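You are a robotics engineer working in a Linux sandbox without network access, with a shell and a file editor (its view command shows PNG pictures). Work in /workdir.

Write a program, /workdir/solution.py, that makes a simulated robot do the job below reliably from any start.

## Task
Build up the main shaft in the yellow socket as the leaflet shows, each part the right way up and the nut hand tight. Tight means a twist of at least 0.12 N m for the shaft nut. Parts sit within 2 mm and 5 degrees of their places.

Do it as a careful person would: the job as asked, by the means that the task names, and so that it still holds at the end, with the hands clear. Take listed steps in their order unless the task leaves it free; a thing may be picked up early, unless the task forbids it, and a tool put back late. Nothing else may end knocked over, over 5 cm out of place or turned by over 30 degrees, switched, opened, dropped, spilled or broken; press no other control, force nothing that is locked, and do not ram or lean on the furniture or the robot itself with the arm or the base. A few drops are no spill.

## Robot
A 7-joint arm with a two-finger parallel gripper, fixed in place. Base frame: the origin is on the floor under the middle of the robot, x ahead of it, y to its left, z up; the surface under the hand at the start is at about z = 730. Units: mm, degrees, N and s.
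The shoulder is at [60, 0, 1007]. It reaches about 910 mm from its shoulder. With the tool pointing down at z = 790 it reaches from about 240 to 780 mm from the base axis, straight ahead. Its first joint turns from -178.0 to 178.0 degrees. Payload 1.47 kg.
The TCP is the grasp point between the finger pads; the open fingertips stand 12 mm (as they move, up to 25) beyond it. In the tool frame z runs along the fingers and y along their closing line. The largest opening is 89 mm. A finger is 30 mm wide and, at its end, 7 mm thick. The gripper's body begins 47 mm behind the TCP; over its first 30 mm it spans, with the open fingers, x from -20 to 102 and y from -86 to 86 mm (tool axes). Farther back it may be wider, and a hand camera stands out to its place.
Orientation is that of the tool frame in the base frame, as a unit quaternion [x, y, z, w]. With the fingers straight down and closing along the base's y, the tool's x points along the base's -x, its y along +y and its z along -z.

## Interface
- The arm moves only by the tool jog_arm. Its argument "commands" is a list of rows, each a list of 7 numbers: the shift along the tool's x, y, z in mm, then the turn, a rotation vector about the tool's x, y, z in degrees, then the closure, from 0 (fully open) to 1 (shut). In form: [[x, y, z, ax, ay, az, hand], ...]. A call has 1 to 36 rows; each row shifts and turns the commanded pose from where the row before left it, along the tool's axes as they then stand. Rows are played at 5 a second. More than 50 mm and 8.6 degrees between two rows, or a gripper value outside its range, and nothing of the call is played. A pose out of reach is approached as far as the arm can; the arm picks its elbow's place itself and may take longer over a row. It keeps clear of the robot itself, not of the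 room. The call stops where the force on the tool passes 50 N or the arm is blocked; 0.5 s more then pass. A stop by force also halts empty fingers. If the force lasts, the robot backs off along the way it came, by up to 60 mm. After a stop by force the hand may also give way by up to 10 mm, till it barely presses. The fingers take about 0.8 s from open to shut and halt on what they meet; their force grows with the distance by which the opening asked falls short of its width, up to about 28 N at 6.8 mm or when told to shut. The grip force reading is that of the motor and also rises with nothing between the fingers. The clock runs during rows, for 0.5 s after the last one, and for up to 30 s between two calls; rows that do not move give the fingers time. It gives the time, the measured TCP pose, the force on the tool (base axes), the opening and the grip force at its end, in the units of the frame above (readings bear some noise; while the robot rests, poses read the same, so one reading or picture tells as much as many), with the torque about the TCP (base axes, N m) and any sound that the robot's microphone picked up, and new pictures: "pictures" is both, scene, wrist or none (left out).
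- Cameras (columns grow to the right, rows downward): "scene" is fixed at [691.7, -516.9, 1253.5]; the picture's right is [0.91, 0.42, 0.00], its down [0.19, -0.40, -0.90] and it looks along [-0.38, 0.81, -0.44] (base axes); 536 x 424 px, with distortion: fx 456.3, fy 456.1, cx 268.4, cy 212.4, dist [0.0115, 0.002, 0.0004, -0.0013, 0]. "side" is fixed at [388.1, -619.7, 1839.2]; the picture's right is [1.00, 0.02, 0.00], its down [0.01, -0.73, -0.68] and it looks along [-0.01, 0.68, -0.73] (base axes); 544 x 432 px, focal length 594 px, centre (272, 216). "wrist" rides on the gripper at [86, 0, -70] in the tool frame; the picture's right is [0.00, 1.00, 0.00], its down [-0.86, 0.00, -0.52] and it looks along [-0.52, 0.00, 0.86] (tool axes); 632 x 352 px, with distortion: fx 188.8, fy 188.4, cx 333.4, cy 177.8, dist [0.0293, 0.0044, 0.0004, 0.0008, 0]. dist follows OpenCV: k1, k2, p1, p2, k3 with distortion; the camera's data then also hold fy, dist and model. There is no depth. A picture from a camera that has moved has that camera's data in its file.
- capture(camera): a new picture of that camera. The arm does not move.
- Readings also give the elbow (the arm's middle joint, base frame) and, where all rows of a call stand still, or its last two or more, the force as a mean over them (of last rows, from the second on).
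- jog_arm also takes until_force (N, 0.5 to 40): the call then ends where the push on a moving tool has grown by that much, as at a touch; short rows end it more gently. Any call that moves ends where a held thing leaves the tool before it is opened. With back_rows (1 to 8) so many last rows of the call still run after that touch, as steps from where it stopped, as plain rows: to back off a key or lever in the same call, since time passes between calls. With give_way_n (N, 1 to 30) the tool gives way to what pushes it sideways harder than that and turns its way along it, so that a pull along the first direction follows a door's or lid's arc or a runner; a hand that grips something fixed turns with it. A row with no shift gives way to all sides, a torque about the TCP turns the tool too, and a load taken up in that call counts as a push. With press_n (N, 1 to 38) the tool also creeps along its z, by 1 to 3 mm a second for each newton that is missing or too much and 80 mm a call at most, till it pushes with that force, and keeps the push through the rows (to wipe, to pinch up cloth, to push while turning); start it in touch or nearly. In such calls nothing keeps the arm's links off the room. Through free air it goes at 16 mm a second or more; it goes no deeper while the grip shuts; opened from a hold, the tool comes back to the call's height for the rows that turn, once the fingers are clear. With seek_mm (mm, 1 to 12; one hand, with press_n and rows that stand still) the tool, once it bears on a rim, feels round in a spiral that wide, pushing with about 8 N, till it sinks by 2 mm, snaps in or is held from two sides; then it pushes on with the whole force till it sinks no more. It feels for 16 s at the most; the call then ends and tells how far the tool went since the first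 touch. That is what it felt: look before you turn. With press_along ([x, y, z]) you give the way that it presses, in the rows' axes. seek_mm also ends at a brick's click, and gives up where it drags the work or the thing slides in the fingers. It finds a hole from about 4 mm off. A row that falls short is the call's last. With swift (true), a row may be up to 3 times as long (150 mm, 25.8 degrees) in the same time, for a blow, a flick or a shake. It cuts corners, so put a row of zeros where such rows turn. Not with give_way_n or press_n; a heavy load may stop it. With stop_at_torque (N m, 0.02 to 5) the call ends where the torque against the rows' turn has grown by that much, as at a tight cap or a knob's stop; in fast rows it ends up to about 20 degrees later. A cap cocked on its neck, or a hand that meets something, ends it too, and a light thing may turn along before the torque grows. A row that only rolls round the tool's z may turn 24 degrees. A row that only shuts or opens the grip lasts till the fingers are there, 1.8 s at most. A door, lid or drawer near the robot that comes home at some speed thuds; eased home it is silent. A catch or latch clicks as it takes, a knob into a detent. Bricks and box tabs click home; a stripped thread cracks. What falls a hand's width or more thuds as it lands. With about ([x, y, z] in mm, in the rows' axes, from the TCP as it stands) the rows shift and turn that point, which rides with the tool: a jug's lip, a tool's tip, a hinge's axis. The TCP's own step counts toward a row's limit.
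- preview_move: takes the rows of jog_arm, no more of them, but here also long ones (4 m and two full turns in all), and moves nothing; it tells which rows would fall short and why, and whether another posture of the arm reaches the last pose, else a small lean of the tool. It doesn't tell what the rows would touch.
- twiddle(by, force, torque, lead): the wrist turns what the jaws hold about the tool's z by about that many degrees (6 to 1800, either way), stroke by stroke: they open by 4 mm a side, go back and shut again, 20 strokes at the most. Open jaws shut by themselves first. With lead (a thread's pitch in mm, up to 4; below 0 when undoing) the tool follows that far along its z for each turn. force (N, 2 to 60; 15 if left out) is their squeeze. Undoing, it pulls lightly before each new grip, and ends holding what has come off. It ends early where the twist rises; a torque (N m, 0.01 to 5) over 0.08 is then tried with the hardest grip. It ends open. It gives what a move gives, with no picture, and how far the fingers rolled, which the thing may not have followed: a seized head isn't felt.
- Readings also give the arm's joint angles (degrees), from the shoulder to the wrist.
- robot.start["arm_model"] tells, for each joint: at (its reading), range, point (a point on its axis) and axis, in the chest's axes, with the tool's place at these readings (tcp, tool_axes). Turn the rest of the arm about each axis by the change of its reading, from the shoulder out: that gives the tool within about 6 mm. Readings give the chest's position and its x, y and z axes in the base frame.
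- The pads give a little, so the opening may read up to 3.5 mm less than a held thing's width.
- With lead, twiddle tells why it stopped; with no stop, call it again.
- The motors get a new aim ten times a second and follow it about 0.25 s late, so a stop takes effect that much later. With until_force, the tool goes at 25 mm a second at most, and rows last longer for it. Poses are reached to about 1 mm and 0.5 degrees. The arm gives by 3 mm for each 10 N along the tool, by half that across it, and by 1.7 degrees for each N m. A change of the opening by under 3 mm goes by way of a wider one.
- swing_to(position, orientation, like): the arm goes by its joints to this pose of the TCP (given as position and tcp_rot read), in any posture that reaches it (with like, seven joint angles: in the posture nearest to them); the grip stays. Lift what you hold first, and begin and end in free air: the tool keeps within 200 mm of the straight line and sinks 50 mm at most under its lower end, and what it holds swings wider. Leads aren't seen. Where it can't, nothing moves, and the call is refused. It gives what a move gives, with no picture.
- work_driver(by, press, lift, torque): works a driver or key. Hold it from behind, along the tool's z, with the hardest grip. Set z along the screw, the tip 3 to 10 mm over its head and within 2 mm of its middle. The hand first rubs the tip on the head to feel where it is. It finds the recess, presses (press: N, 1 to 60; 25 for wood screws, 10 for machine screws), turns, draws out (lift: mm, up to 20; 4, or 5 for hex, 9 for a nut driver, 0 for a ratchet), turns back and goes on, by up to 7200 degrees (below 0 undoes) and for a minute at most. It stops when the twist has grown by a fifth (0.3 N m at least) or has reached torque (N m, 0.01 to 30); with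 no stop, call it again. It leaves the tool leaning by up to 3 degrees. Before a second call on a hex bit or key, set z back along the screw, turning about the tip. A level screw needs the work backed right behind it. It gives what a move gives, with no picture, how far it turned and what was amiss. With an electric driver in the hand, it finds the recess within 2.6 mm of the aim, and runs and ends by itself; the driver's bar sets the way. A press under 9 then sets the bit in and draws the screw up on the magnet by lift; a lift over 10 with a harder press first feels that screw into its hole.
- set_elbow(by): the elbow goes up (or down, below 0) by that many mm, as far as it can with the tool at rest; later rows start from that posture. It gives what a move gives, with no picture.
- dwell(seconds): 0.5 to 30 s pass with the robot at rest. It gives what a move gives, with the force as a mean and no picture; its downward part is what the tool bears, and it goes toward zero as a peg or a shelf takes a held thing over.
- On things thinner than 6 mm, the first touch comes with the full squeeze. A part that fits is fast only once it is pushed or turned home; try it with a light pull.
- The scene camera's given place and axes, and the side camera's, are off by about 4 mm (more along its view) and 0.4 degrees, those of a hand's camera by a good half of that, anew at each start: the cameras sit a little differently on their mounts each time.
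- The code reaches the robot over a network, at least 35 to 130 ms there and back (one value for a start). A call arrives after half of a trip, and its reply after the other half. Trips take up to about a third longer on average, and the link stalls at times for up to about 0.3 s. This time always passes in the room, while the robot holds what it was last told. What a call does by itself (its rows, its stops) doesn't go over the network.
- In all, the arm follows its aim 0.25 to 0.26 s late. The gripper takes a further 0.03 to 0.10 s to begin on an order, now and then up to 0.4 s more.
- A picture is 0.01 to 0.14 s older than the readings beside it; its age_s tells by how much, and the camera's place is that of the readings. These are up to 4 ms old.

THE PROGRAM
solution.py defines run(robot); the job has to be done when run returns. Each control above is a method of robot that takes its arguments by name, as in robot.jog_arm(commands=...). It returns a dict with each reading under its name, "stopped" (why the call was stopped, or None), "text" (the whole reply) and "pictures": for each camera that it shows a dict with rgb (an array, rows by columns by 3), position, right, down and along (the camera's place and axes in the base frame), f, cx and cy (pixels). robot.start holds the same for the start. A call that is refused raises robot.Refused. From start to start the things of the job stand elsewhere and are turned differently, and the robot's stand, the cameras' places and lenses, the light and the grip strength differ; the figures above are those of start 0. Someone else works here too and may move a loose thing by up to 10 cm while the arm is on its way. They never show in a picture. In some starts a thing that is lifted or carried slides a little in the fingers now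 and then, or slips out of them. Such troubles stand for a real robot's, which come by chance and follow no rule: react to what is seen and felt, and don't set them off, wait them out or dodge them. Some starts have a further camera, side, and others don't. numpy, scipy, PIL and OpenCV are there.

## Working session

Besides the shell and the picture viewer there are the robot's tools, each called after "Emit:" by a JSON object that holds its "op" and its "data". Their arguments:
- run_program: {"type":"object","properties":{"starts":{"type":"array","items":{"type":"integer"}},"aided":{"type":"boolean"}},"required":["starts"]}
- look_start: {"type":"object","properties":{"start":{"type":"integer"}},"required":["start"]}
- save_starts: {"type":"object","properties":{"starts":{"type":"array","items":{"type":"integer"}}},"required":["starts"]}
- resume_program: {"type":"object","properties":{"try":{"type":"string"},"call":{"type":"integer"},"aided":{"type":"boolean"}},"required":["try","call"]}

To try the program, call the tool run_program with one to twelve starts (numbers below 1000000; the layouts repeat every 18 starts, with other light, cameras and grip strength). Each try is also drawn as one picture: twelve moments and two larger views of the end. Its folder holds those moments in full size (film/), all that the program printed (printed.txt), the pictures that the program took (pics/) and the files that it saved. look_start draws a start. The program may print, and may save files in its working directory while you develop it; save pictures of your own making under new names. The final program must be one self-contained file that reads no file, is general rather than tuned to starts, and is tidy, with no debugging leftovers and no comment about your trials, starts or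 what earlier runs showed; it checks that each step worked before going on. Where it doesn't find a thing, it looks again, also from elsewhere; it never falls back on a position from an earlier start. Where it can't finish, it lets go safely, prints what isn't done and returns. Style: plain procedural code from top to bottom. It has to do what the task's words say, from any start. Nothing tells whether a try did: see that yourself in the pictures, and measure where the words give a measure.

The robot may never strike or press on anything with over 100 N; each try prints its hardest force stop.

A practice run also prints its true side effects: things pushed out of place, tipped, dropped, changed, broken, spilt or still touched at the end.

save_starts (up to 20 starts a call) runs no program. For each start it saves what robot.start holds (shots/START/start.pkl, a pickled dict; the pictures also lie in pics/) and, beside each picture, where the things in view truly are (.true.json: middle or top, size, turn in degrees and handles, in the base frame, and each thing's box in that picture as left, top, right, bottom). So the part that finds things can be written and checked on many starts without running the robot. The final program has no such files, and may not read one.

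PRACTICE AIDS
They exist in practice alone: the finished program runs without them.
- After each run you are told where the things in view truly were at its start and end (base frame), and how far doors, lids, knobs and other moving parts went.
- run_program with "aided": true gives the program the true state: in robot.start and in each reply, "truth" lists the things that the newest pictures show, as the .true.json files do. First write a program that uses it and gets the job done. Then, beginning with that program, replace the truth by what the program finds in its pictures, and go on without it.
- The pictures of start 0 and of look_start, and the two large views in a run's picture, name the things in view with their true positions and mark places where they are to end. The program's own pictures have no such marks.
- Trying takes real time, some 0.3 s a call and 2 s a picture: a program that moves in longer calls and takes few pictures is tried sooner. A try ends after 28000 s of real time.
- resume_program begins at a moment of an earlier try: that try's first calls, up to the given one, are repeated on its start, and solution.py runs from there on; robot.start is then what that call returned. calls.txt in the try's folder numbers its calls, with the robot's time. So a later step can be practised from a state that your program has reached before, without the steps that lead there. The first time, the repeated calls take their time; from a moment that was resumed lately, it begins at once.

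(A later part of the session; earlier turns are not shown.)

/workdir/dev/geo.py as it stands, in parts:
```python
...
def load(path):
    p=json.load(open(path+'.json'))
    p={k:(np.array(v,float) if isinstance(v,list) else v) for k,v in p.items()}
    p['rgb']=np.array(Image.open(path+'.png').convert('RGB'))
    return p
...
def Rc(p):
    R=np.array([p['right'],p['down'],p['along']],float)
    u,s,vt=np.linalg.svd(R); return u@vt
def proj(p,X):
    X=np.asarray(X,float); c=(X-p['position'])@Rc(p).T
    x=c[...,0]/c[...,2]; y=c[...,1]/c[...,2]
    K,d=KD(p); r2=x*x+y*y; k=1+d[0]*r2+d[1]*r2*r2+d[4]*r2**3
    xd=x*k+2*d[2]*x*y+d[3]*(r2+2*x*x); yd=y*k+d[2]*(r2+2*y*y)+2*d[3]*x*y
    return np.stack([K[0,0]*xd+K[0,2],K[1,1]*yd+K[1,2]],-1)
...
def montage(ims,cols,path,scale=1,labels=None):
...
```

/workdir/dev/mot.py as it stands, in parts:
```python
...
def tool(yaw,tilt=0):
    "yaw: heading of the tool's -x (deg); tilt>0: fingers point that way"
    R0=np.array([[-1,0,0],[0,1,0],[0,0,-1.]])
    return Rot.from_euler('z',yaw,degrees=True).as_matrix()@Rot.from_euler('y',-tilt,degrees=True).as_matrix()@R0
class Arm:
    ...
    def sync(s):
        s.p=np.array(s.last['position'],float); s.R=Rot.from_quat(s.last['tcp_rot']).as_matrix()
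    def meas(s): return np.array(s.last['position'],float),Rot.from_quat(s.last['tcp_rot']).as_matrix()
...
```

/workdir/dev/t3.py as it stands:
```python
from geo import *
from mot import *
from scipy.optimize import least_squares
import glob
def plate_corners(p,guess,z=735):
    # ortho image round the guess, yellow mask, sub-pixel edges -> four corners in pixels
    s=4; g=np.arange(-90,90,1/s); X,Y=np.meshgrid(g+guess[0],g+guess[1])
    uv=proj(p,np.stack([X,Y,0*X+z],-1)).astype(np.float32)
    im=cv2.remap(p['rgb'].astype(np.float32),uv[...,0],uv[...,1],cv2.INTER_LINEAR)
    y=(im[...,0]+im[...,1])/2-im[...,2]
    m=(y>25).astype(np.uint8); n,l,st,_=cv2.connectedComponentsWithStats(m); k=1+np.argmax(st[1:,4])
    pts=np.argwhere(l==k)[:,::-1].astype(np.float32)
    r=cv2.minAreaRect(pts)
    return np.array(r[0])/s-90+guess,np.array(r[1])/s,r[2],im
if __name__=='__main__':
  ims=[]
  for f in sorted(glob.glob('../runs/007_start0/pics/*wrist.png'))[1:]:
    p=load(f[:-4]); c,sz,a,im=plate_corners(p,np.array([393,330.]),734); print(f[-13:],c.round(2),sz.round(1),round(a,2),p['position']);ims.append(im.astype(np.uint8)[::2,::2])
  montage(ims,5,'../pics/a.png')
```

View /workdir/pics/a.png

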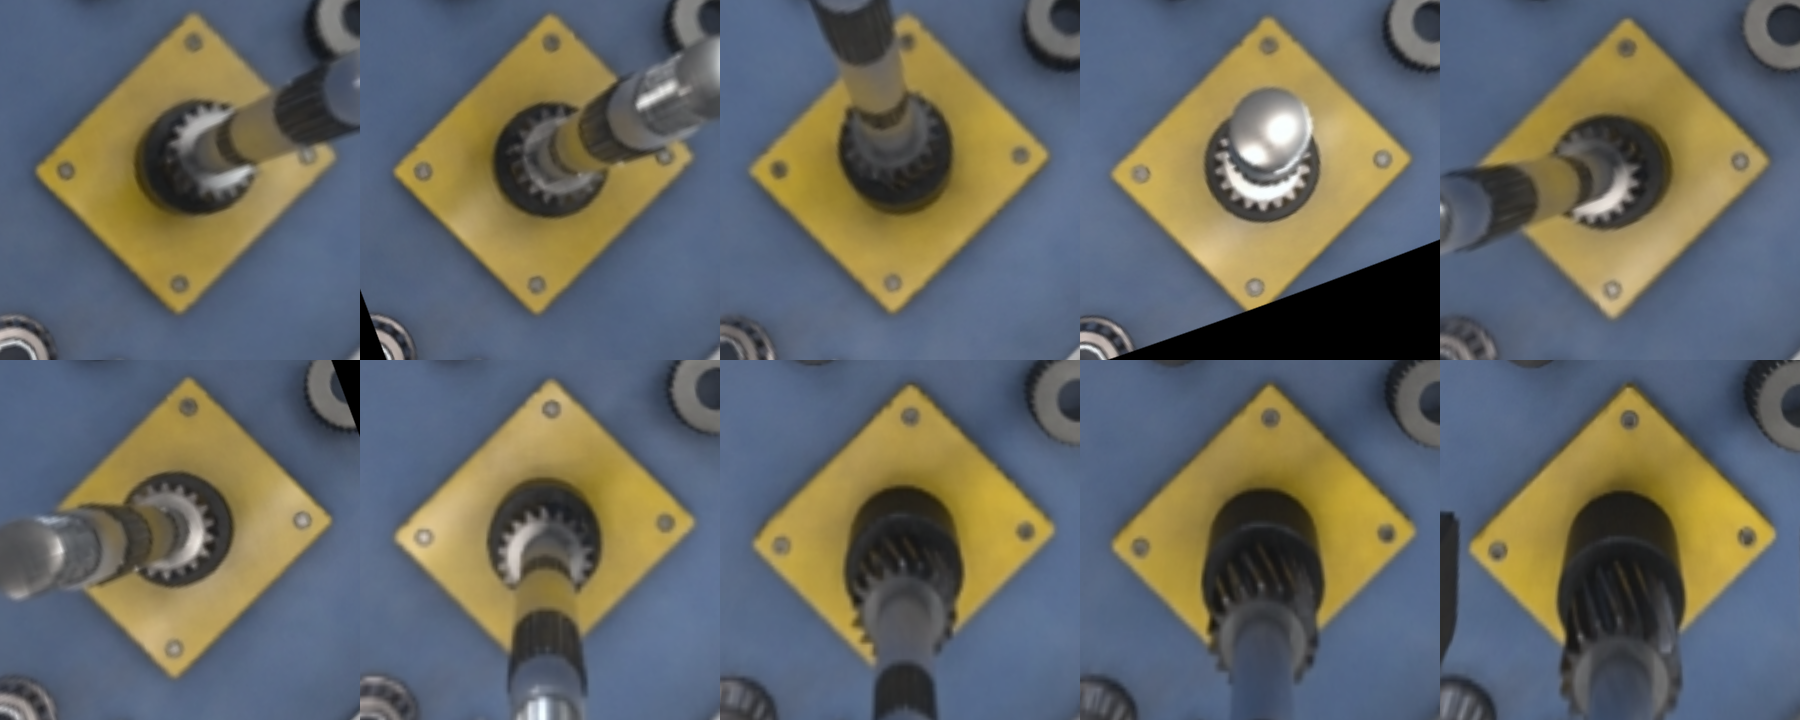

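```bash
cd /workdir/dev; cat > t4.py <<'E'
from geo import *
from mot import *
from t3 import plate_corners
from scipy.optimize import least_squares
from scipy import ndimage as ndi
import glob
obs=[]
for f in sorted(glob.glob('../runs/007_start0/pics/*wrist.png'))[1:]:
    p=load(f[:-4]); g=np.array([393,330.]);c,sz,a,im=plate_corners(p,g,740)
    y=((im[...,0]+im[...,1])/2-im[...,2])
    for k,(sx,sy) in enumerate([(1,1),(1,-1),(-1,1),(-1,-1)]):
        q=c+Rot.from_euler('z',45,degrees=True).as_matrix()[:2,:2]@[sx*40,sy*45]
        u=(q-g+90)*4
        for it in range(4):
            Y,X=np.mgrid[:y.shape[0],:y.shape[1]]; r=np.hypot(X-u[0],Y-u[1])/4
            bg=np.median(y[(r>5.5)&(r<7.5)]); w=np.clip(1-y/bg-0.2,0,0.6)*(r<6.5)
            u=np.array([(w*X).sum(),(w*Y).sum()])/w.sum()
        ok=y[(r>6.5)&(r<7.5)].min()>0.5*bg
        if ok: obs.append((p,k,proj(p,[*(u/4-90+g),740]),f[-13:-10]))
print(len(obs))
def corr(p,h):
    q=dict(p);R=Rc(p); q['position']=p['position']+h[:3]@R
    R2=Rot.from_rotvec(h[3:6],degrees=True).as_matrix().T@R
    q['right'],q['down'],q['along']=R2; return q
AX=np.array([0,-0.5168,0.8561])
def res(x,out=False):
    r=[]
    for p,k,uv,n in obs:
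        sx,sy=[(1,1),(1,-1),(-1,1),(-1,-1)][k]
        X=x[6:9]+Rot.from_euler('z',x[9],degrees=True).as_matrix()@[sx*x[10],sy*x[11],0]
        q=corr(p,x); q['f']=p['f']*x[12];q['fy']=p['fy']*x[12]
        r.append(proj(q,X)-uv)
    if out: return np.array(r)
    return np.r_[np.ravel(r),x[:3]*0.03,(x[12]-1)*1000*FIX]
for FIX in (1,0):
  s=least_squares(res,[0,0,0,0,0,0,393,323,738,45,40,45,1],loss='soft_l1',f_scale=0.3)
  print(s.x.round(3), np.abs(res(s.x,True)).mean())
r=res(s.x,True)
for n in sorted({o[3] for o in obs}): print(n,[tuple(a.round(1).tolist()) for a,o in zip(r,obs) if o[3]==n])
E
python3 t4.py
```

```text
31
[-9.87000e-01 -2.18500e+00  3.07100e+00 -1.28000e-01  3.08000e-01
  1.23000e-01  3.94134e+02  3.22929e+02  7.39087e+02  4.49870e+01
  3.89490e+01  4.39570e+01  1.00000e+00] 0.08799647866495199
[-9.61000e-01 -2.12900e+00  2.19700e+00 -9.20000e-02  3.00000e-01
  1.24000e-01  3.94137e+02  3.22935e+02  7.38958e+02  4.49860e+01
  3.89410e+01  4.39430e+01  1.00500e+00] 0.08585914793241893
002 [(-0.1, -0.1), (-0.2, -0.1), (-0.1, 0.0)]
005 [(0.0, 0.2), (0.0, 0.1), (-0.0, -0.0)]
007 [(0.0, -0.0), (0.1, 0.0), (-0.1, 0.1)]
010 [(0.0, -0.1), (0.0, -0.0), (-0.0, -0.1), (0.1, -0.2)]
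012 [(0.1, 0.1), (0.1, 0.2), (0.1, 0.0)]
015 [(-0.2, -0.0), (-0.2, -0.0), (0.0, 0.0)]
017 [(0.1, -0.1), (0.2, 0.1), (0.0, 0.2)]
021 [(-0.1, -0.1), (-0.2, -0.1), (-0.1, -0.2)]
022 [(0.2, 0.1), (0.2, 0.0), (0.2, 0.0)]
023 [(-0.0, 0.0), (-0.1, -0.0), (-0.1, -0.0)]
```

```bash
cd /workdir/dev; cat >> geo.py <<'E'
from scipy.spatial.transform import Rotation as Rot
H0=np.array([-0.987,-2.185,3.071,-0.128,0.308,0.123])
def corr(p,h=H0,dz=0):
    q=dict(p);R=Rc(p); q['position']=p['position']+(h[:3]+dz*np.array([0,-0.5168,0.8561]))@R
    R2=Rot.from_rotvec(h[3:6],degrees=True).as_matrix().T@R
    q['right'],q['down'],q['along']=R2; return q
def samp(p,W,interp=cv2.INTER_CUBIC):
    uv=proj(p,W).astype(np.float32); return cv2.remap(p['rgb'],uv[...,0],uv[...,1],interp)
def gam(im,g=0.6): return np.clip((im/255.)**g*255,0,255).astype(np.uint8)
def elev(p,c,z0,z1,w=35,s=5,grid=10):
    d=np.array([c[0],c[1],0])-p['position']; d[2]=0; d/=np.linalg.norm(d); e=np.array([d[1],-d[0],0])
    U,Z=np.meshgrid(np.arange(-w,w,1/s),np.arange(z1,z0,-1/s))
    im=gam(samp(p,np.array([c[0],c[1],0])+U[...,None]*e+Z[...,None]*np.array([0,0,1.])))
    for z in range(int(z0//grid+1)*grid,int(z1),grid):
        v=int((z1-z)*s); im[v,::5]=(255,0,0); cv2.putText(im,str(z),(0,v),0,0.4,(255,255,0),1)
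    for u in range(-30,31,10):
        if abs(u)<w: im[::5,int((u+w)*s)]=(255,0,0)
    return im
E
python3 -c "
from geo import *
montage([elev(corr(load(f'../runs/007_start0/pics/{n}_wrist')),(394.13,322.93),725,925) for n in ('017','021','022','023')]+[elev(corr(load(f'../runs/006_start0/pics/{n}_wrist')),(394.13,322.93),725,925) for n in ('031',)],5,'../pics/a.png')
"
```

```text
(no output)
```

View /workdir/pics/a.png

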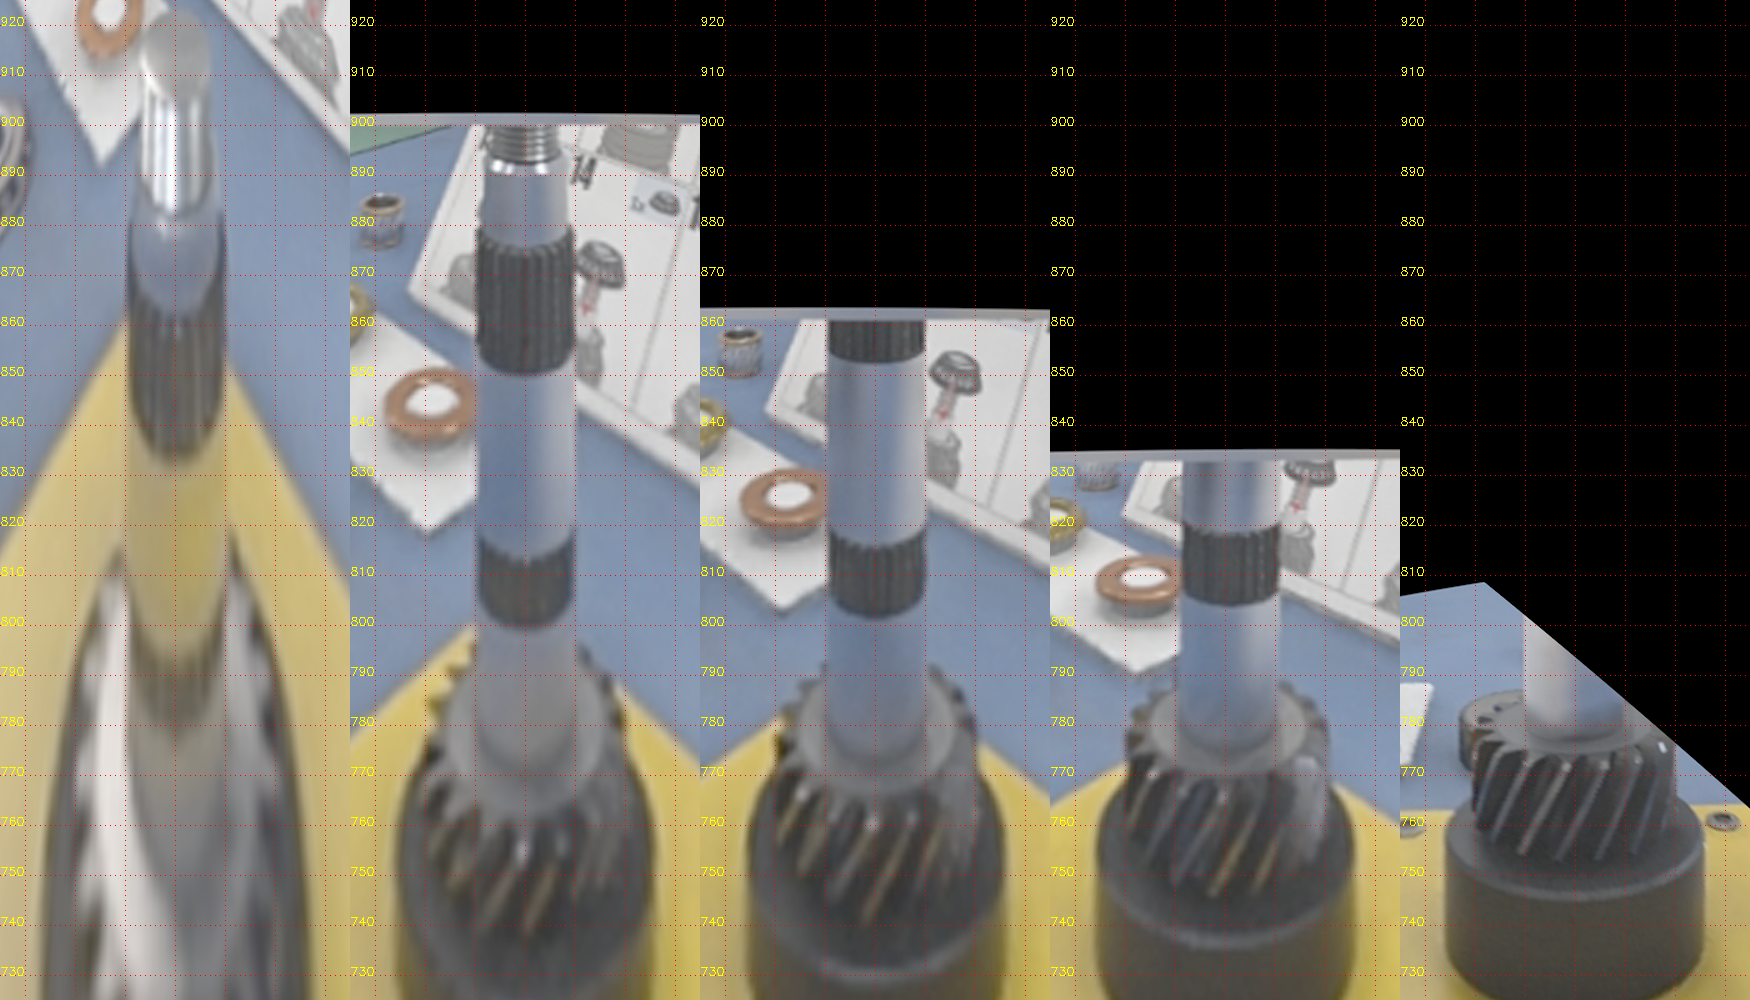

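```bash
cd /workdir/dev; cat > t5.py <<'E'
from geo import *
from scipy.optimize import minimize
import glob
fs=sorted(glob.glob('../runs/006_start0/pics/*wrist.png'))[1:]
V=[corr(load(f[:-4])) for f in fs]
L=[('n2',94,507,754,14),('sleeve',144,453,748,28),('g4',212,374,754,20),('g12',231,239,743,22),('taper',310,421,745,16),('r1',238,600,750,26),('r2',299,537,750,26),('cu',359,478,748,20),
       ('spacer',352,228,738,16),('g10',354,145,754,24),('hub',477,259,744,22),('w',538,299,748,15),('nut',543,172,742,9),('g13',611,33,743,18)]
th=np.linspace(0,2*np.pi,90,endpoint=False)
def pol(p,c,rs):
    W=np.stack([c[0]+rs[:,None]*np.cos(th),c[1]+rs[:,None]*np.sin(th),c[2]+0*rs[:,None]*th],-1)
    uv=proj(p,W).astype(np.float32); return cv2.remap(p['f32'],uv[...,0],uv[...,1],cv2.INTER_LINEAR)
for p in V: p['f32']=np.log(p['rgb'].astype(np.float32)+15)
ims=[];ims2=[];lab=[]
for i,(n,x,y,z,R) in enumerate(L):
    vs=V[2*i:2*i+2]
    rs=np.arange(5,R+1.5,0.4)
    def sc(c): 
        return -sum((np.abs(np.diff(pol(p,c,rs),axis=0)).sum(-1).clip(0,0.5).mean(1)**3).sum() for p in vs)
    best=min(((sc((x+a,y+b,z+dz)),(x+a,y+b,z+dz)) for a in range(-12,13) for b in range(-14,9) for dz in (-3,0,3)))
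    c=minimize(sc,best[1],method='Nelder-Mead',options=dict(initial_simplex=np.array(best[1])+np.r_[np.zeros((1,3)),np.eye(3)])).x
    rs=np.arange(4,32,0.25); g=sum(np.abs(np.diff(pol(p,c,rs),axis=0)).sum(-1).clip(0,0.5).mean(1) for p in vs)
    pk=[(float(2*rs[k]+.25),round(float(g[k]),2)) for k in range(1,len(g)-1) if g[k]>g[k-1] and g[k]>=g[k+1] and g[k]>0.3]
    print(n,c.round(1),pk)
    g=np.arange(-32,32,0.2);X,Y=np.meshgrid(g,g)
    im=gam(samp(vs[0],np.stack([c[0]+X,c[1]-Y,c[2]+0*X],-1)),0.7)
    for r in (10,20): cv2.circle(im,(160,160),r*5,(255,0,0),1)
    ims.append(im);lab.append(n)
montage(ims,5,'../pics/a.png',labels=lab)
E
python3 t5.py
```

```text
n2 [ 95.1 493.  754.3] [(20.25, 0.67), (26.25, 0.31)]
sleeve [144.7 441.4 752. ] [(44.75, 0.36)]
g4 [212.2 367.3 754. ] [(27.25, 0.66), (33.25, 0.33)]
g12 [231.1 233.5 743. ] [(20.25, 0.92), (28.25, 0.4), (30.75, 0.37), (36.75, 0.4), (39.25, 0.36), (43.75, 0.41)]
taper [309.3 418.9 744.7] [(17.25, 0.81), (21.25, 0.58), (24.75, 0.48), (33.75, 0.53)]
r1 [239.2 584.9 747.3] [(30.75, 0.62)]
r2 [298.3 524.5 748.8] [(30.75, 0.66)]
cu [358.9 464.7 747.8] [(17.25, 0.8), (20.75, 0.32), (37.75, 0.34)]
spacer [351.7 221.  743.1] [(31.25, 0.35)]
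g10 [355.  132.9 754.1] [(27.25, 0.84), (35.25, 0.38), (37.25, 0.38), (41.75, 0.46), (44.25, 0.38), (47.75, 0.39)]
hub [476.4 253.8 745.2] [(19.75, 0.78), (41.75, 0.38)]
w [536.1 286.7 749.7] [(10.75, 0.71), (14.75, 0.59)]
nut [542.5 166.8 743.5] [(14.25, 0.93), (24.25, 0.54)]
g13 [611.9  29.9 743.3] [(20.75, 0.8), (33.75, 0.4), (37.25, 0.31)]
```

View /workdir/pics/a.png

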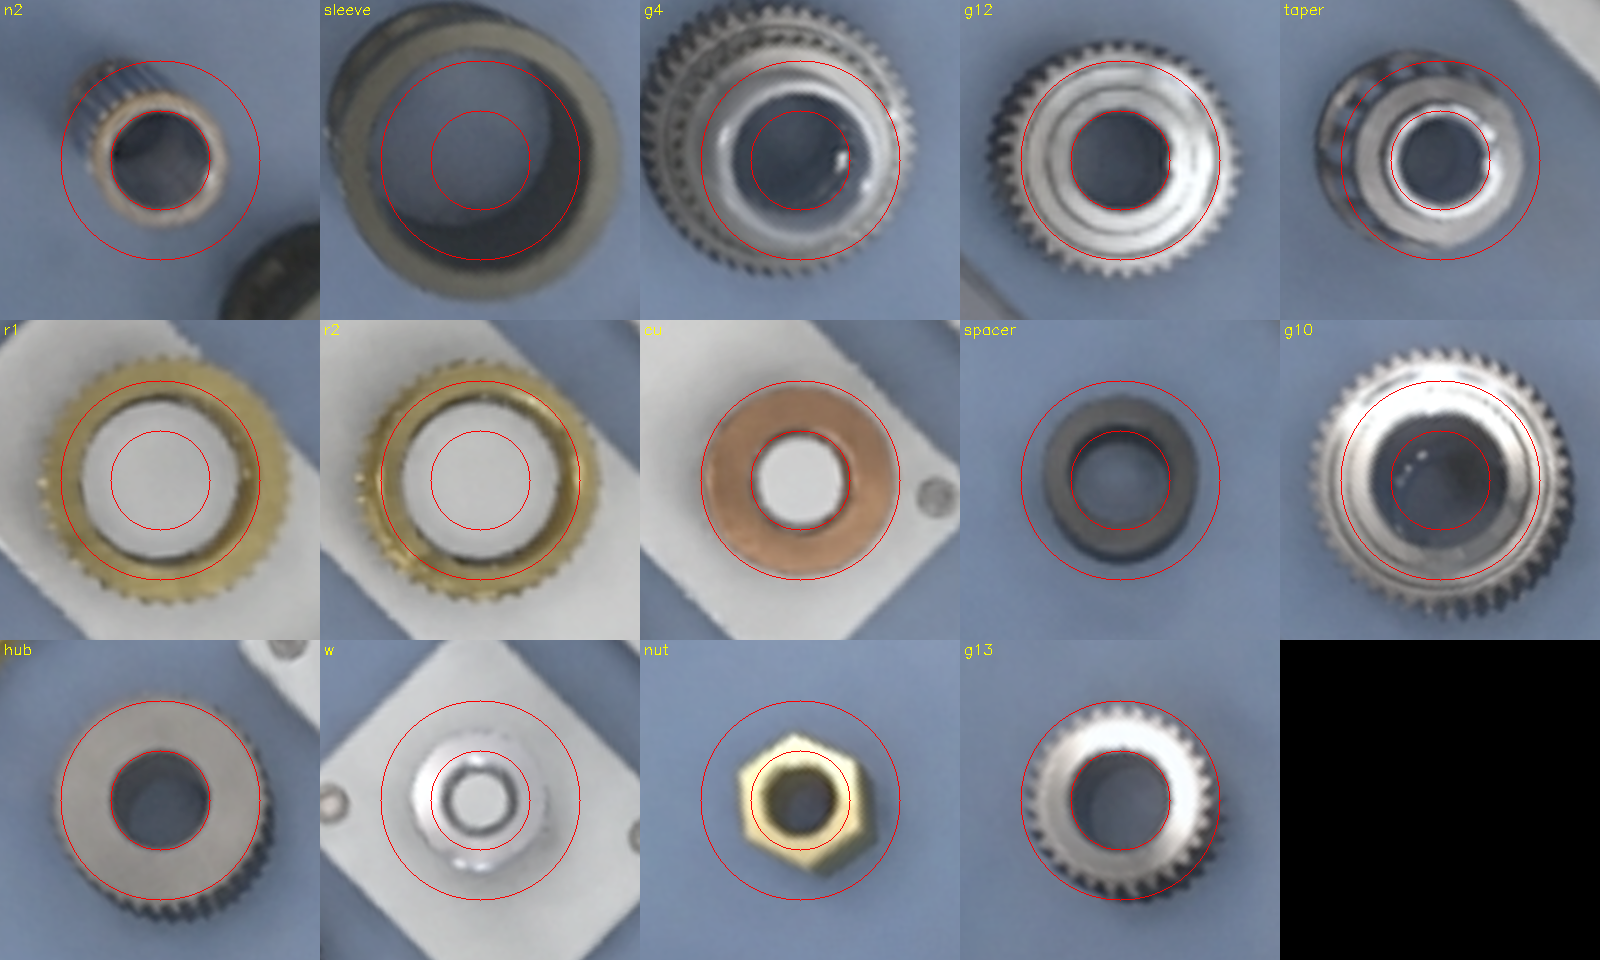

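```bash
cd /workdir; cat > dev/exp.py <<'E'
from mot import *
def tip(g): return 12+np.sqrt(55**2-(g/2-9)**2)-42.04
def cl(g): return float(np.clip(1-g/88.8,0,1))
S=np.array([394.13,322.93]); T=730.; TOP=914.
# name: x,y,yaw,OD,h,bottom z,tip above bottom
P=dict(cu=(358.9,464.7,10,38,3,745,-2),n2=(95.1,493,-10,27,24,730,3),g4=(212.2,367.3,0,56,24,730,2),r2=(298.3,524.5,10,49,7,742,-1),hub=(476.4,253.8,-200,44,15,730,2),
 sleeve=(144.7,441.4,-45,56,22,730,2),r1=(239.2,584.9,10,49,7,741,-1),n1=(306,636,20,27,24,730,3),g10=(355,132.9,-200,53,24,730,6),spacer=(351.7,221,-270,31,9,730,1.5),
 g12=(231.1,233.5,-20,48,13,730,1.5),g13=(611.9,29.9,-200,39,13,730,1.5),taper=(309.3,418.9,-45,42,15,730,1),w=(536.1,286.7,-250,28,3,746,-1),nut=(542.5,166.8,-183,24,13,730,2))
class Arm2(Arm):
    def go(s,*w,**k): k.setdefault('resync',False); return Arm.go(s,*w,**k)
    def fine(s,p,R,tol=0.25,n=4):
        for i in range(n):
            q,Q=s.meas(); e=np.array(p)-q
            if np.hypot(*e[:2])<tol and abs(e[2])<0.6: break
            s.go((s.p+e*0.8,None),show=False)
        print('fine',i,(s.meas()[0]-p).round(2))
    def travel(s,xy,yaw,z,**k):
        H=975; y0=getattr(s,'yaw',0); w=[([s.p[0],s.p[1],max(H,s.p[2])],s.R)]
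        n=int(abs(yaw-y0)/90)+1; a=s.p[:2].copy()
        for i in range(1,n+1): w.append(([*(a+(np.array(xy)-a)*i/n),H],tool(y0+(yaw-y0)*i/n)))
        s.yaw=yaw
        return s.go(*w,([*xy,z],tool(yaw)),**k)
def pick(A,n):
    x,y,yaw,d,h,zb,up=P[n]; R=tool(yaw); z=zb+up+tip(d); print('=====',n)
    A.travel((x,y),yaw,z+35,g=cl(d+14),still=1)
    A.go(([x,y,z+1],R),still=1); A.fine([x,y,z],R)
    A.go((A.p,None),g=1,still=1,pictures='wrist'); zg=A.meas()[0][2]
    A.go((A.p+[0,0,25],None),step=10,pictures='wrist')
    return zg-zb
def place(A,n,off,yaw=None,floor=872):
    yaw=A.yaw if yaw is None else yaw
    A.travel(S,yaw,TOP+off+6,still=1); A.fine([*S,TOP+off+6],None)
    A.r.capture(camera='wrist')
    r=A.go((A.p+[0,0,floor-A.p[2]],None),until_force=4,step=4,pictures='wrist')
    print('bottom at',A.meas()[0][2]-off, A.meas()[0][:2]-S)
    return r
def release(A,n):
    A.sync()
    r=A.go((A.p,None),g=cl(P[n][3]+10),still=3); print([l for l in r['text'].split('\n') if 'sound' in l or 'hear' in l])
    A.go(([*S,950],None),pictures='wrist',g=0)
E
cat > solution.py <<'E'
import sys; sys.path.insert(0,'/workdir/dev')
from exp import *
def run(robot):
    A=Arm2(robot)
    for n in ('cu','n2','g4','r2','hub','sleeve'):
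        off=pick(A,n); place(A,n,off); release(A,n)
E
```

```text
(no output)
```

Emit:
{"op": "run_program", "data": {"starts": [0]}}

```text
start 0: the program ran to its end; ended at 147 s after 99 calls; force stops 0; side effects: none; picture: runs/008_start0/film.png
truly, at the start (base frame, mm): 
truly, at the end (base frame, mm): 
.36  0.05 -0.04] F [-0.2, -0.1, -2.2] M [0.01, -0.02, 0.0] gap 43.7 27.2 stop None q [56.2, 0.1, -12.4, 120.3, 0.4, 59.4, 63.6]
fine 3 [-0.03 -0.83  0.9 ]
t 120.0 p [394.7 323.1 871.5] err [ 0.6 -0.2 -0.5] [ 0.36  0.05 -0.04] F [0.8, -0.2, -1.2] M [-0.01, -0.05, -0.01] gap 43.7 27.6 stop None q [55.3, 6.3, -11.6, 126.4, 2.2, 47.3, 62.3]
bottom at 844.2 [0.57 0.17]
t 121.6 p [394.7 323.2 871.5] err [0.  0.1 0. ] [0. 0. 0.] F [0.4, -1.6, -0.2] M [0.0, 0.01, -0.01] gap 54.0 0.1 stop None q [55.3, 6.3, -11.6, 126.4, 2.2, 47.3, 62.2]
[]
t 122.8 p [393.8 321.1 951.7] err [-0.3 -1.8  1.7] [ 0.11 -0.02 -0.  ] F [0.9, 0.2, -0.3] M [0.02, -0.01, -0.01] gap 88.8 0.1 stop None q [54.7, -0.5, -11.0, 120.1, 0.3, 60.1, 63.6]
===== sleeve
t 128.9 p [144.1 439.8 789.2] err [-0.6 -1.6  0.6] [-0.19 -0.17 -0.03] F [-0.3, 0.2, -0.4] M [0.0, 0.02, -0.01] gap 69.7 0.1 stop None q [81.9, 13.5, -2.7, 133.2, 0.8, 33.5, -56.4]
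t 129.9 p [143.3 440.6 754.6] err [-1.4 -0.8  0. ] [-0.19 -0.17 -0.03] F [-0.3, -0.3, 0.6] M [-0.02, -0.01, -0.01] gap 69.7 0.0 stop None q [81.4, 18.7, -2.0, 133.3, 1.0, 28.1, -56.3]
fine 3 [-0.1   0.4   0.23]
t 134.6 p [144.3 441.6 753.9] err [-0.9 -0.6  0.8] [-0.19 -0.17 -0.03] F [1.1, -0.4, -0.4] M [-0.04, 0.0, 0.0] gap 56.9 26.9 stop None q [81.2, 19.0, -1.9, 133.1, 1.0, 28.0, -56.3]
t 135.9 p [144.3 442.5 778.8] err [-0.9  0.3  0.7] [ 0.06 -0.15 -0.03] F [0.1, 0.3, -1.4] M [-0.02, 0.01, 0.03] gap 56.9 27.6 stop None q [81.0, 15.3, -1.7, 132.9, 0.5, 31.8, -56.0]
t 138.0 p [196.5 418.  976.2] err [-197.6   95.1   32.3] [-0.19 -0.17 -0.65] F [6.6, -0.9, 0.0] M [0.18, 0.58, -0.02] gap 0.3 22.9 stop stopped in row 8: the held thing left the tool; the commanded pose is now the measured one q [74.3, -5.8, -2.0, 121.8, -0.6, 64.2, -61.8]
fine 3 [-0.13 -0.63 -0.4 ]
t 143.7 p [393.6 323.  938.3] err [-204.5   97.4   66.3] [-0.26 -0.02  0.08] F [-0.2, 0.0, 1.2] M [0.0, -0.02, 0.02] gap 0.3 22.1 stop stopped in row 4: the force on the tool changed by as much as was asked; the commanded pose now lies on the row's line, as far along as the tool got q [58.9, 0.9, -14.8, 120.9, 0.0, 58.4, -91.0]
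bottom at 914.4 [-0.53  0.07]
t 145.7 p [392.7 322.6 937.8] err [-0.9 -0.4 -0.5] [0. 0. 0.] F [-0.6, -1.0, 0.6] M [-0.01, 0.0, -0.03] gap 65.9 0.0 stop None q [59.0, 0.7, -14.8, 121.1, 0.0, 58.3, -90.9]
[]
t 146.5 p [393.4 322.6 949.4] err [-0.7 -0.3 -0.6] [0. 0. 0.] F [-0.3, -0.1, 0.5] M [-0.01, 0.01, -0.01] gap 88.7 0.1 stop None q [58.8, 0.1, -14.7, 119.8, -0.2, 60.2, -90.8]
```

```bash
cd /workdir/dev; sed -e 's/ q \[.*//' -e 's/stopped in row.*/STOP/' ../runs/008_start0/printed.txt | cut -c1-150 | grep -v 'gap 88' | awk '!/^t/ || /STOP/ || / 2[0-9]\.[0-9] stop/'; python3 -c "
from geo import *
import glob
fs=sorted(glob.glob('../runs/008_start0/pics/*wrist.png'))[1:]
print(len(fs))
montage([np.array(Image.open(f).convert('RGB'))[90:290,258:408] for f in fs],10,'../pics/a.png',1.3,labels=[f[-13:-10] for f in fs])
"
```

```text
===== cu
fine 1 [ 0.   -0.1  -0.04]
t 7.5 p [358.9 464.7 767.1] err [ 0.1 -0.1 -0. ] [0.1  0.12 0.21] F [-0.1, 0.6, -0.3] M [0.03, -0.01, 0.03] gap 37.6 27.5 stop None
t 8.7 p [358.7 464.3 792.9] err [-0.1 -0.5  0.8] [0.11 0.01 0.21] F [0.3, 0.6, -0.3] M [0.02, 0.02, -0.03] gap 37.6 27.8 stop None
t 11.6 p [393.6 322.5 943.5] err [-0.5 -0.4  1.4] [0.1  0.12 0.21] F [0.2, 0.5, -0.5] M [0.0, -0.01, -0.02] gap 37.6 27.7 stop None
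fine 3 [-0.33 -0.23 -1.  ]
t 19.3 p [393.1 322.8 872.1] err [-1.4  0.3  0.1] [0.1  0.12 0.21] F [-0.2, 0.4, -0.1] M [0.03, 0.02, -0.02] gap 37.6 27.6 stop None
bottom at 850.0 [-1.03 -0.13]
[]
===== n2
fine 3 [ 1.1  -0.5  -0.58]
t 31.4 p [ 96.2 492.5 757.1] err [2.4 1.4 0. ] [-0.13 -0.22 -0.21] F [-0.1, -0.1, -1.0] M [-0.01, -0.02, 0.02] gap 26.7 27.8 stop None
t 32.8 p [ 95.9 492.5 781.7] err [ 2.1  1.4 -0.4] [-0.13 -0.22 -0.21] F [-0.2, -0.3, -0.6] M [0.01, 0.0, -0.04] gap 26.7 27.6 stop None
t 36.6 p [394.8 321.7 949. ] err [ 0.7 -1.2  1.9] [-0.13 -0.22 -0.21] F [-0.1, 0.1, 0.4] M [0.0, -0.03, 0.0] gap 26.7 27.8 stop None
fine 3 [0.27 0.27 0.2 ]
t 44.4 p [394.2 322.7 872.8] err [ 1.  -0.4  0.8] [-0.13 -0.22 -0.21] F [0.4, 0.3, -0.4] M [0.01, -0.01, -0.03] gap 26.7 28.0 stop None
bottom at 845.6999999999999 [ 0.07 -0.23]
[]
===== g4
fine 3 [-1.   -0.2  -0.87]
t 56.3 p [211.3 367.3 753. ] err [ 0.1  1.3 -0.4] [ 0.    0.11 -0.23] F [0.2, -0.3, 1.0] M [-0.02, 0.02, 0.01] gap 56.6 27.9 stop None
t 57.6 p [210.5 365.3 778. ] err [-0.7 -0.7 -0.4] [ 0.    0.11 -0.11] F [0.2, -0.3, -2.4] M [0.01, 0.02, -0.02] gap 56.6 27.7 stop None
t 60.6 p [393.7 322.7 942.2] err [-0.4 -0.2 -0.8] [ 0.    0.11 -0.23] F [0.1, -0.7, -2.2] M [0.01, 0.0, 0.02] gap 56.6 27.4 stop None
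fine 3 [ 0.37  0.57 -0.3 ]
t 68.3 p [394.4 323.9 869.6] err [ 0.2  0.3 -2.4] [-0.11  0.23 -0.23] F [-0.4, -0.2, -2.9] M [-0.01, 0.0, -0.01] gap 56.6 28.2 stop None
bottom at 846.6 [0.27 0.97]
[]
===== r2
fine 3 [ 1.1  -0.3   0.07]
t 79.7 p [299.4 524.2 764.1] err [-1.1 -0.9  0.6] [-0.08 -0.35  0.33] F [-0.1, -0.8, -0.4] M [0.01, 0.05, -0.01] gap 48.8 27.7 stop None
t 80.9 p [299.3 525.  790.1] err [-1.2 -0.1  1.6] [-0.08 -0.35  0.33] F [-0.7, -0.2, -0.4] M [0.02, -0.01, -0.01] gap 48.8 27.1 stop None
t 83.9 p [391.6 323.6 941.9] err [-2.5  0.7 -0.2] [ 0.03 -0.34  0.21] F [1.1, -0.1, -0.7] M [0.01, -0.01, -0.01] gap 48.8 27.2 stop None
fine 3 [-0.23  0.47  0.1 ]
t 91.6 p [394.8 322.7 873.7] err [ 0.  -0.2  1.7] [-0.09 -0.24  0.21] F [0.8, -0.4, -0.7] M [0.03, 0.04, 0.0] gap 48.8 27.8 stop None
bottom at 851.6 [ 0.67 -0.23]
[]
===== hub
fine 3 [0.3 0.4 1.1]
t 108.1 p [479.1 251.8 757.3] err [1.8 1.7 5.8] [ 0.66 -0.23  0.08] F [0.7, 1.0, 11.1] M [-0.03, 0.04, 0.0] gap 43.7 28.0 stop None
t 109.3 p [476.3 250.4 775.5] err [-1.   0.3 -1. ] [0.36 0.05 0.08] F [0.1, -0.9, -0.8] M [0.01, -0.01, -0.01] gap 43.7 27.0 stop None
t 112.0 p [394.2 322.6 946.8] err [ 0.1 -0.3 -0.5] [ 0.36  0.05 -0.04] F [-0.2, -0.1, -2.2] M [0.01, -0.02, 0.0] gap 43.7 27.2 stop None
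fine 3 [-0.03 -0.83  0.9 ]
t 120.0 p [394.7 323.1 871.5] err [ 0.6 -0.2 -0.5] [ 0.36  0.05 -0.04] F [0.8, -0.2, -1.2] M [-0.01, -0.05, -0.01] gap 43.7 27.6 stop None
bottom at 844.2 [0.57 0.17]
[]
===== sleeve
fine 3 [-0.1   0.4   0.23]
t 134.6 p [144.3 441.6 753.9] err [-0.9 -0.6  0.8] [-0.19 -0.17 -0.03] F [1.1, -0.4, -0.4] M [-0.04, 0.0, 0.0] gap 56.9 26.9 stop None
t 135.9 p [144.3 442.5 778.8] err [-0.9  0.3  0.7] [ 0.06 -0.15 -0.03] F [0.1, 0.3, -1.4] M [-0.02, 0.01, 0.03] gap 56.9 27.6 stop None
t 138.0 p [196.5 418.  976.2] err [-197.6   95.1   32.3] [-0.19 -0.17 -0.65] F [6.6, -0.9, 0.0] M [0.18, 0.58, -0.02] gap 0.3 22.9 stop STOP
fine 3 [-0.13 -0.63 -0.4 ]
t 143.7 p [393.6 323.  938.3] err [-204.5   97.4   66.3] [-0.26 -0.02  0.08] F [-0.2, 0.0, 1.2] M [0.0, -0.02, 0.02] gap 0.3 22.1 stop STOP
bottom at 914.4 [-0.53  0.07]
[]
30
```

View /workdir/pics/a.png

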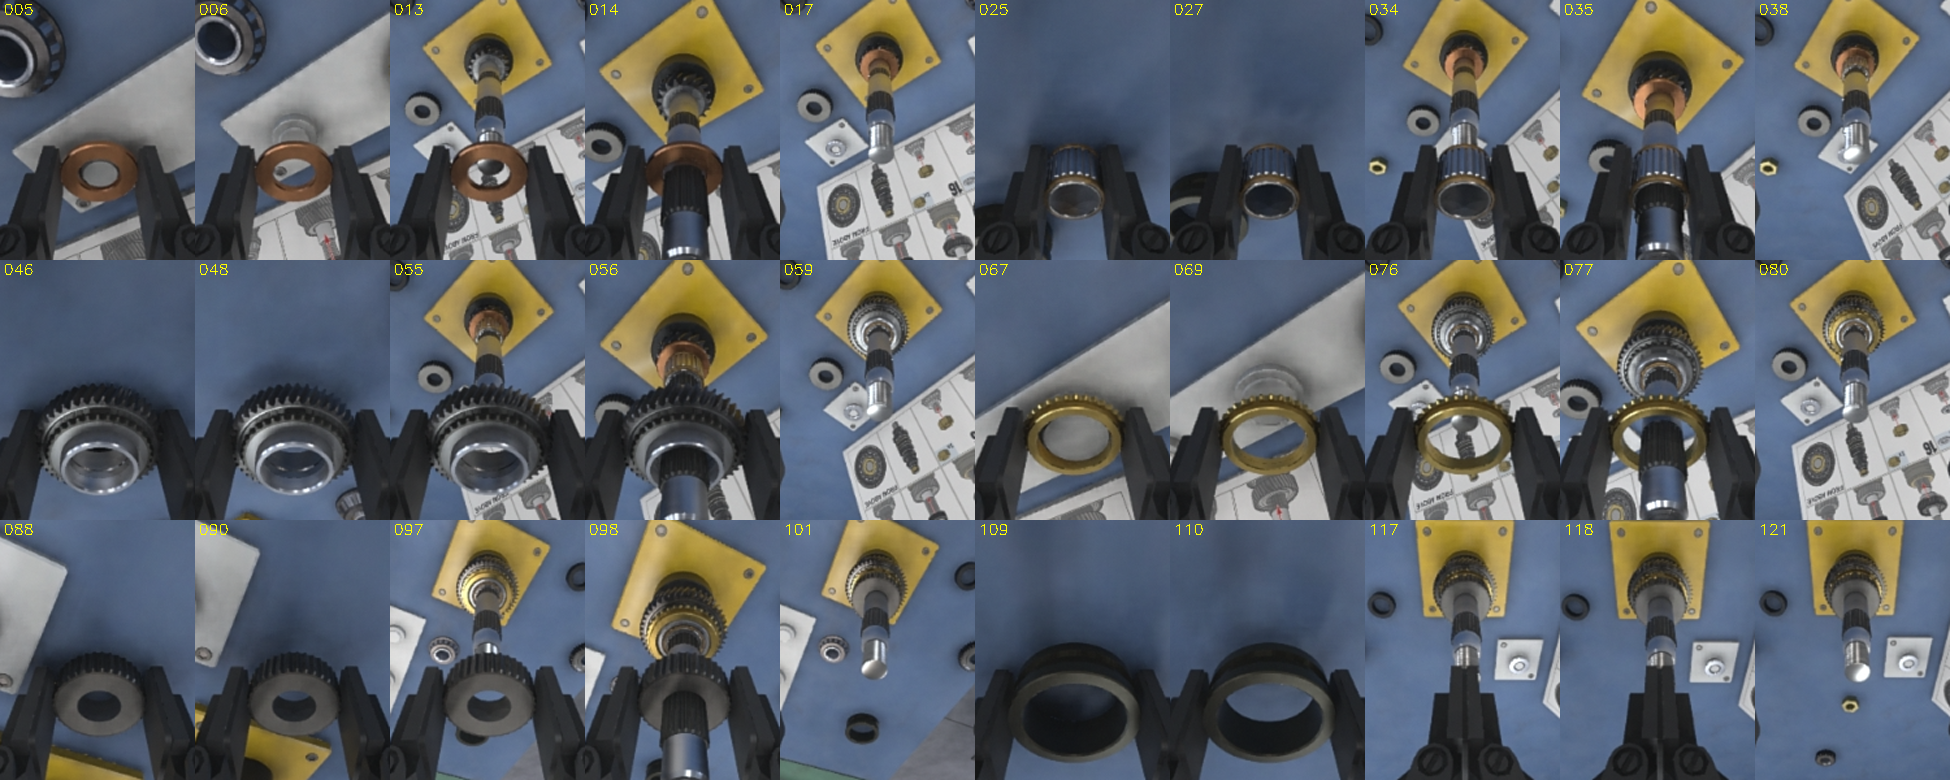

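```bash
cd /workdir; ls runs/008_start0/film; sed -n '84,92p' runs/008_start0/calls.txt; python3 -c "
from PIL import Image
print(Image.open('runs/008_start0/film.png').size)"
```

```text
00_0s.png
01_12s.png
02_26s.png
03_37s.png
04_51s.png
05_62s.png
06_80s.png
07_92s.png
08_108s.png
09_122s.png
10_136s.png
11_147s.png
84 129.9 s jog_arm
85 130.7 s jog_arm
86 131.5 s jog_arm
87 132.4 s jog_arm
88 133.2 s jog_arm
89 134.6 s jog_arm
90 135.9 s jog_arm
91 138.0 s jog_arm
92 139.7 s jog_arm
(1280, 1000)
```

View /workdir/runs/008_start0/film.png

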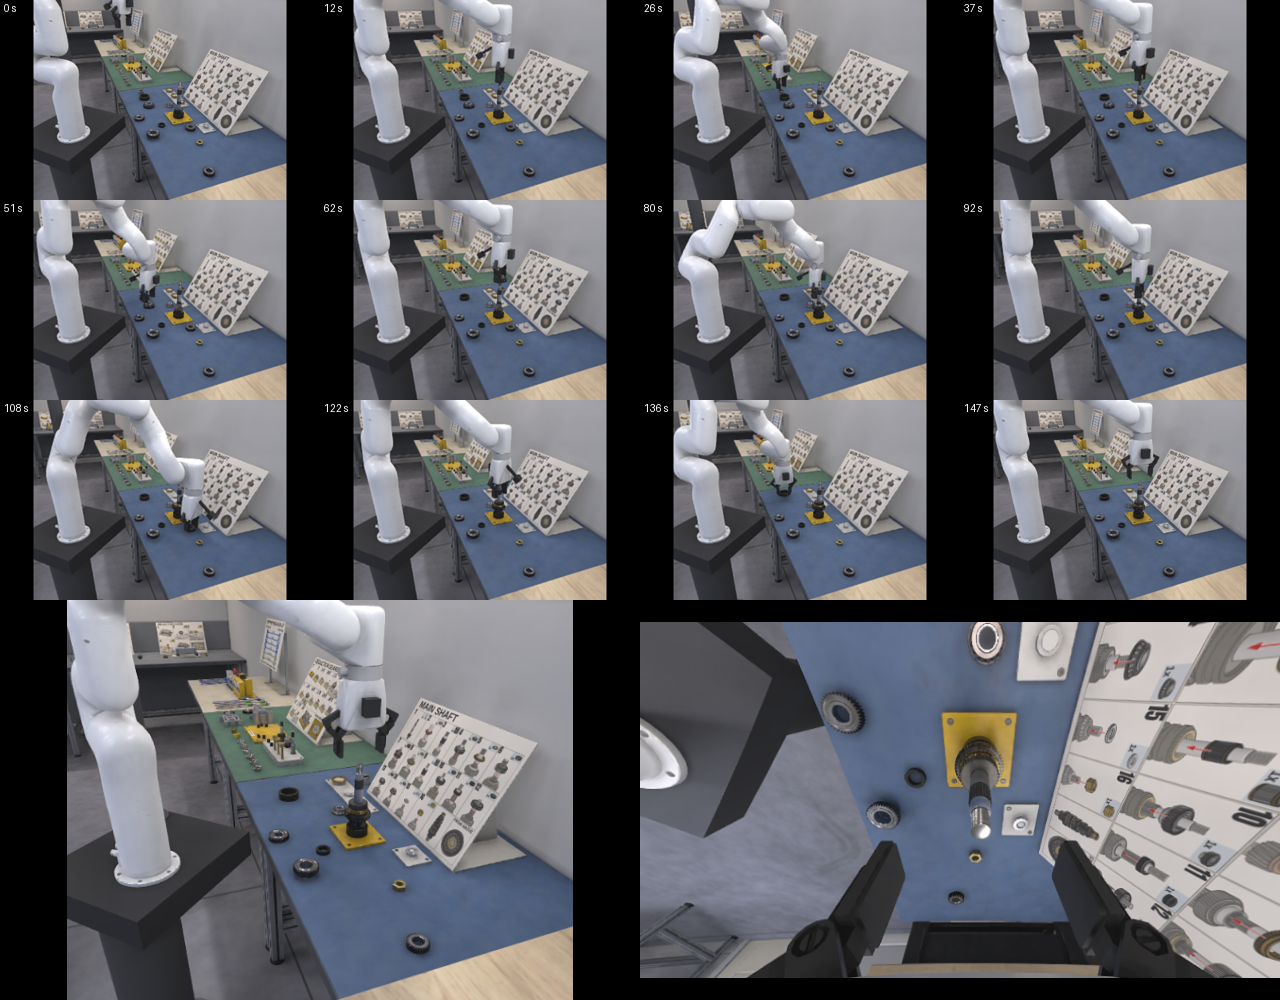

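```bash
cd /workdir; grep -n "122.8" runs/008_start0/calls.txt; cat > solution.py <<'E'
import sys; sys.path.insert(0,'/workdir/dev')
from exp import *
def run(robot):
    A=Arm2(robot); A.yaw=-200
    p0=A.meas()[0]
    for ax in range(3):
      for st in (0.2,):
        out=[]
        for d in [st]*7+[-st]*10:
            v=np.zeros(3);v[ax]=d
            A.go((A.p+v,None),show=False); out.append((round(float((A.p-p0)[ax]),1),(A.meas()[0]-p0).round(1).tolist()))
        print(ax,out)
    for step in (1,3,10):
      for k in range(2):
        for d in (10,-10):
            A.go((A.p+[0,0,d],None),step=step,show=False); e=A.meas()[0]-A.p
            A.go((A.p,None),show=False); print(step,d,e.round(1),(A.meas()[0]-A.p).round(1))
    P['n1']=(305,635,20,27,24,730,3)
    A.travel((305,635),20,800,pictures='wrist'); A.go((A.p+[-30,-10,0],None),pictures='wrist')
    for n in ('sleeve','r1'):
        off=pick(A,n); place(A,n,off); release(A,n)
E
```

```text
82:82 122.8 s jog_arm
```

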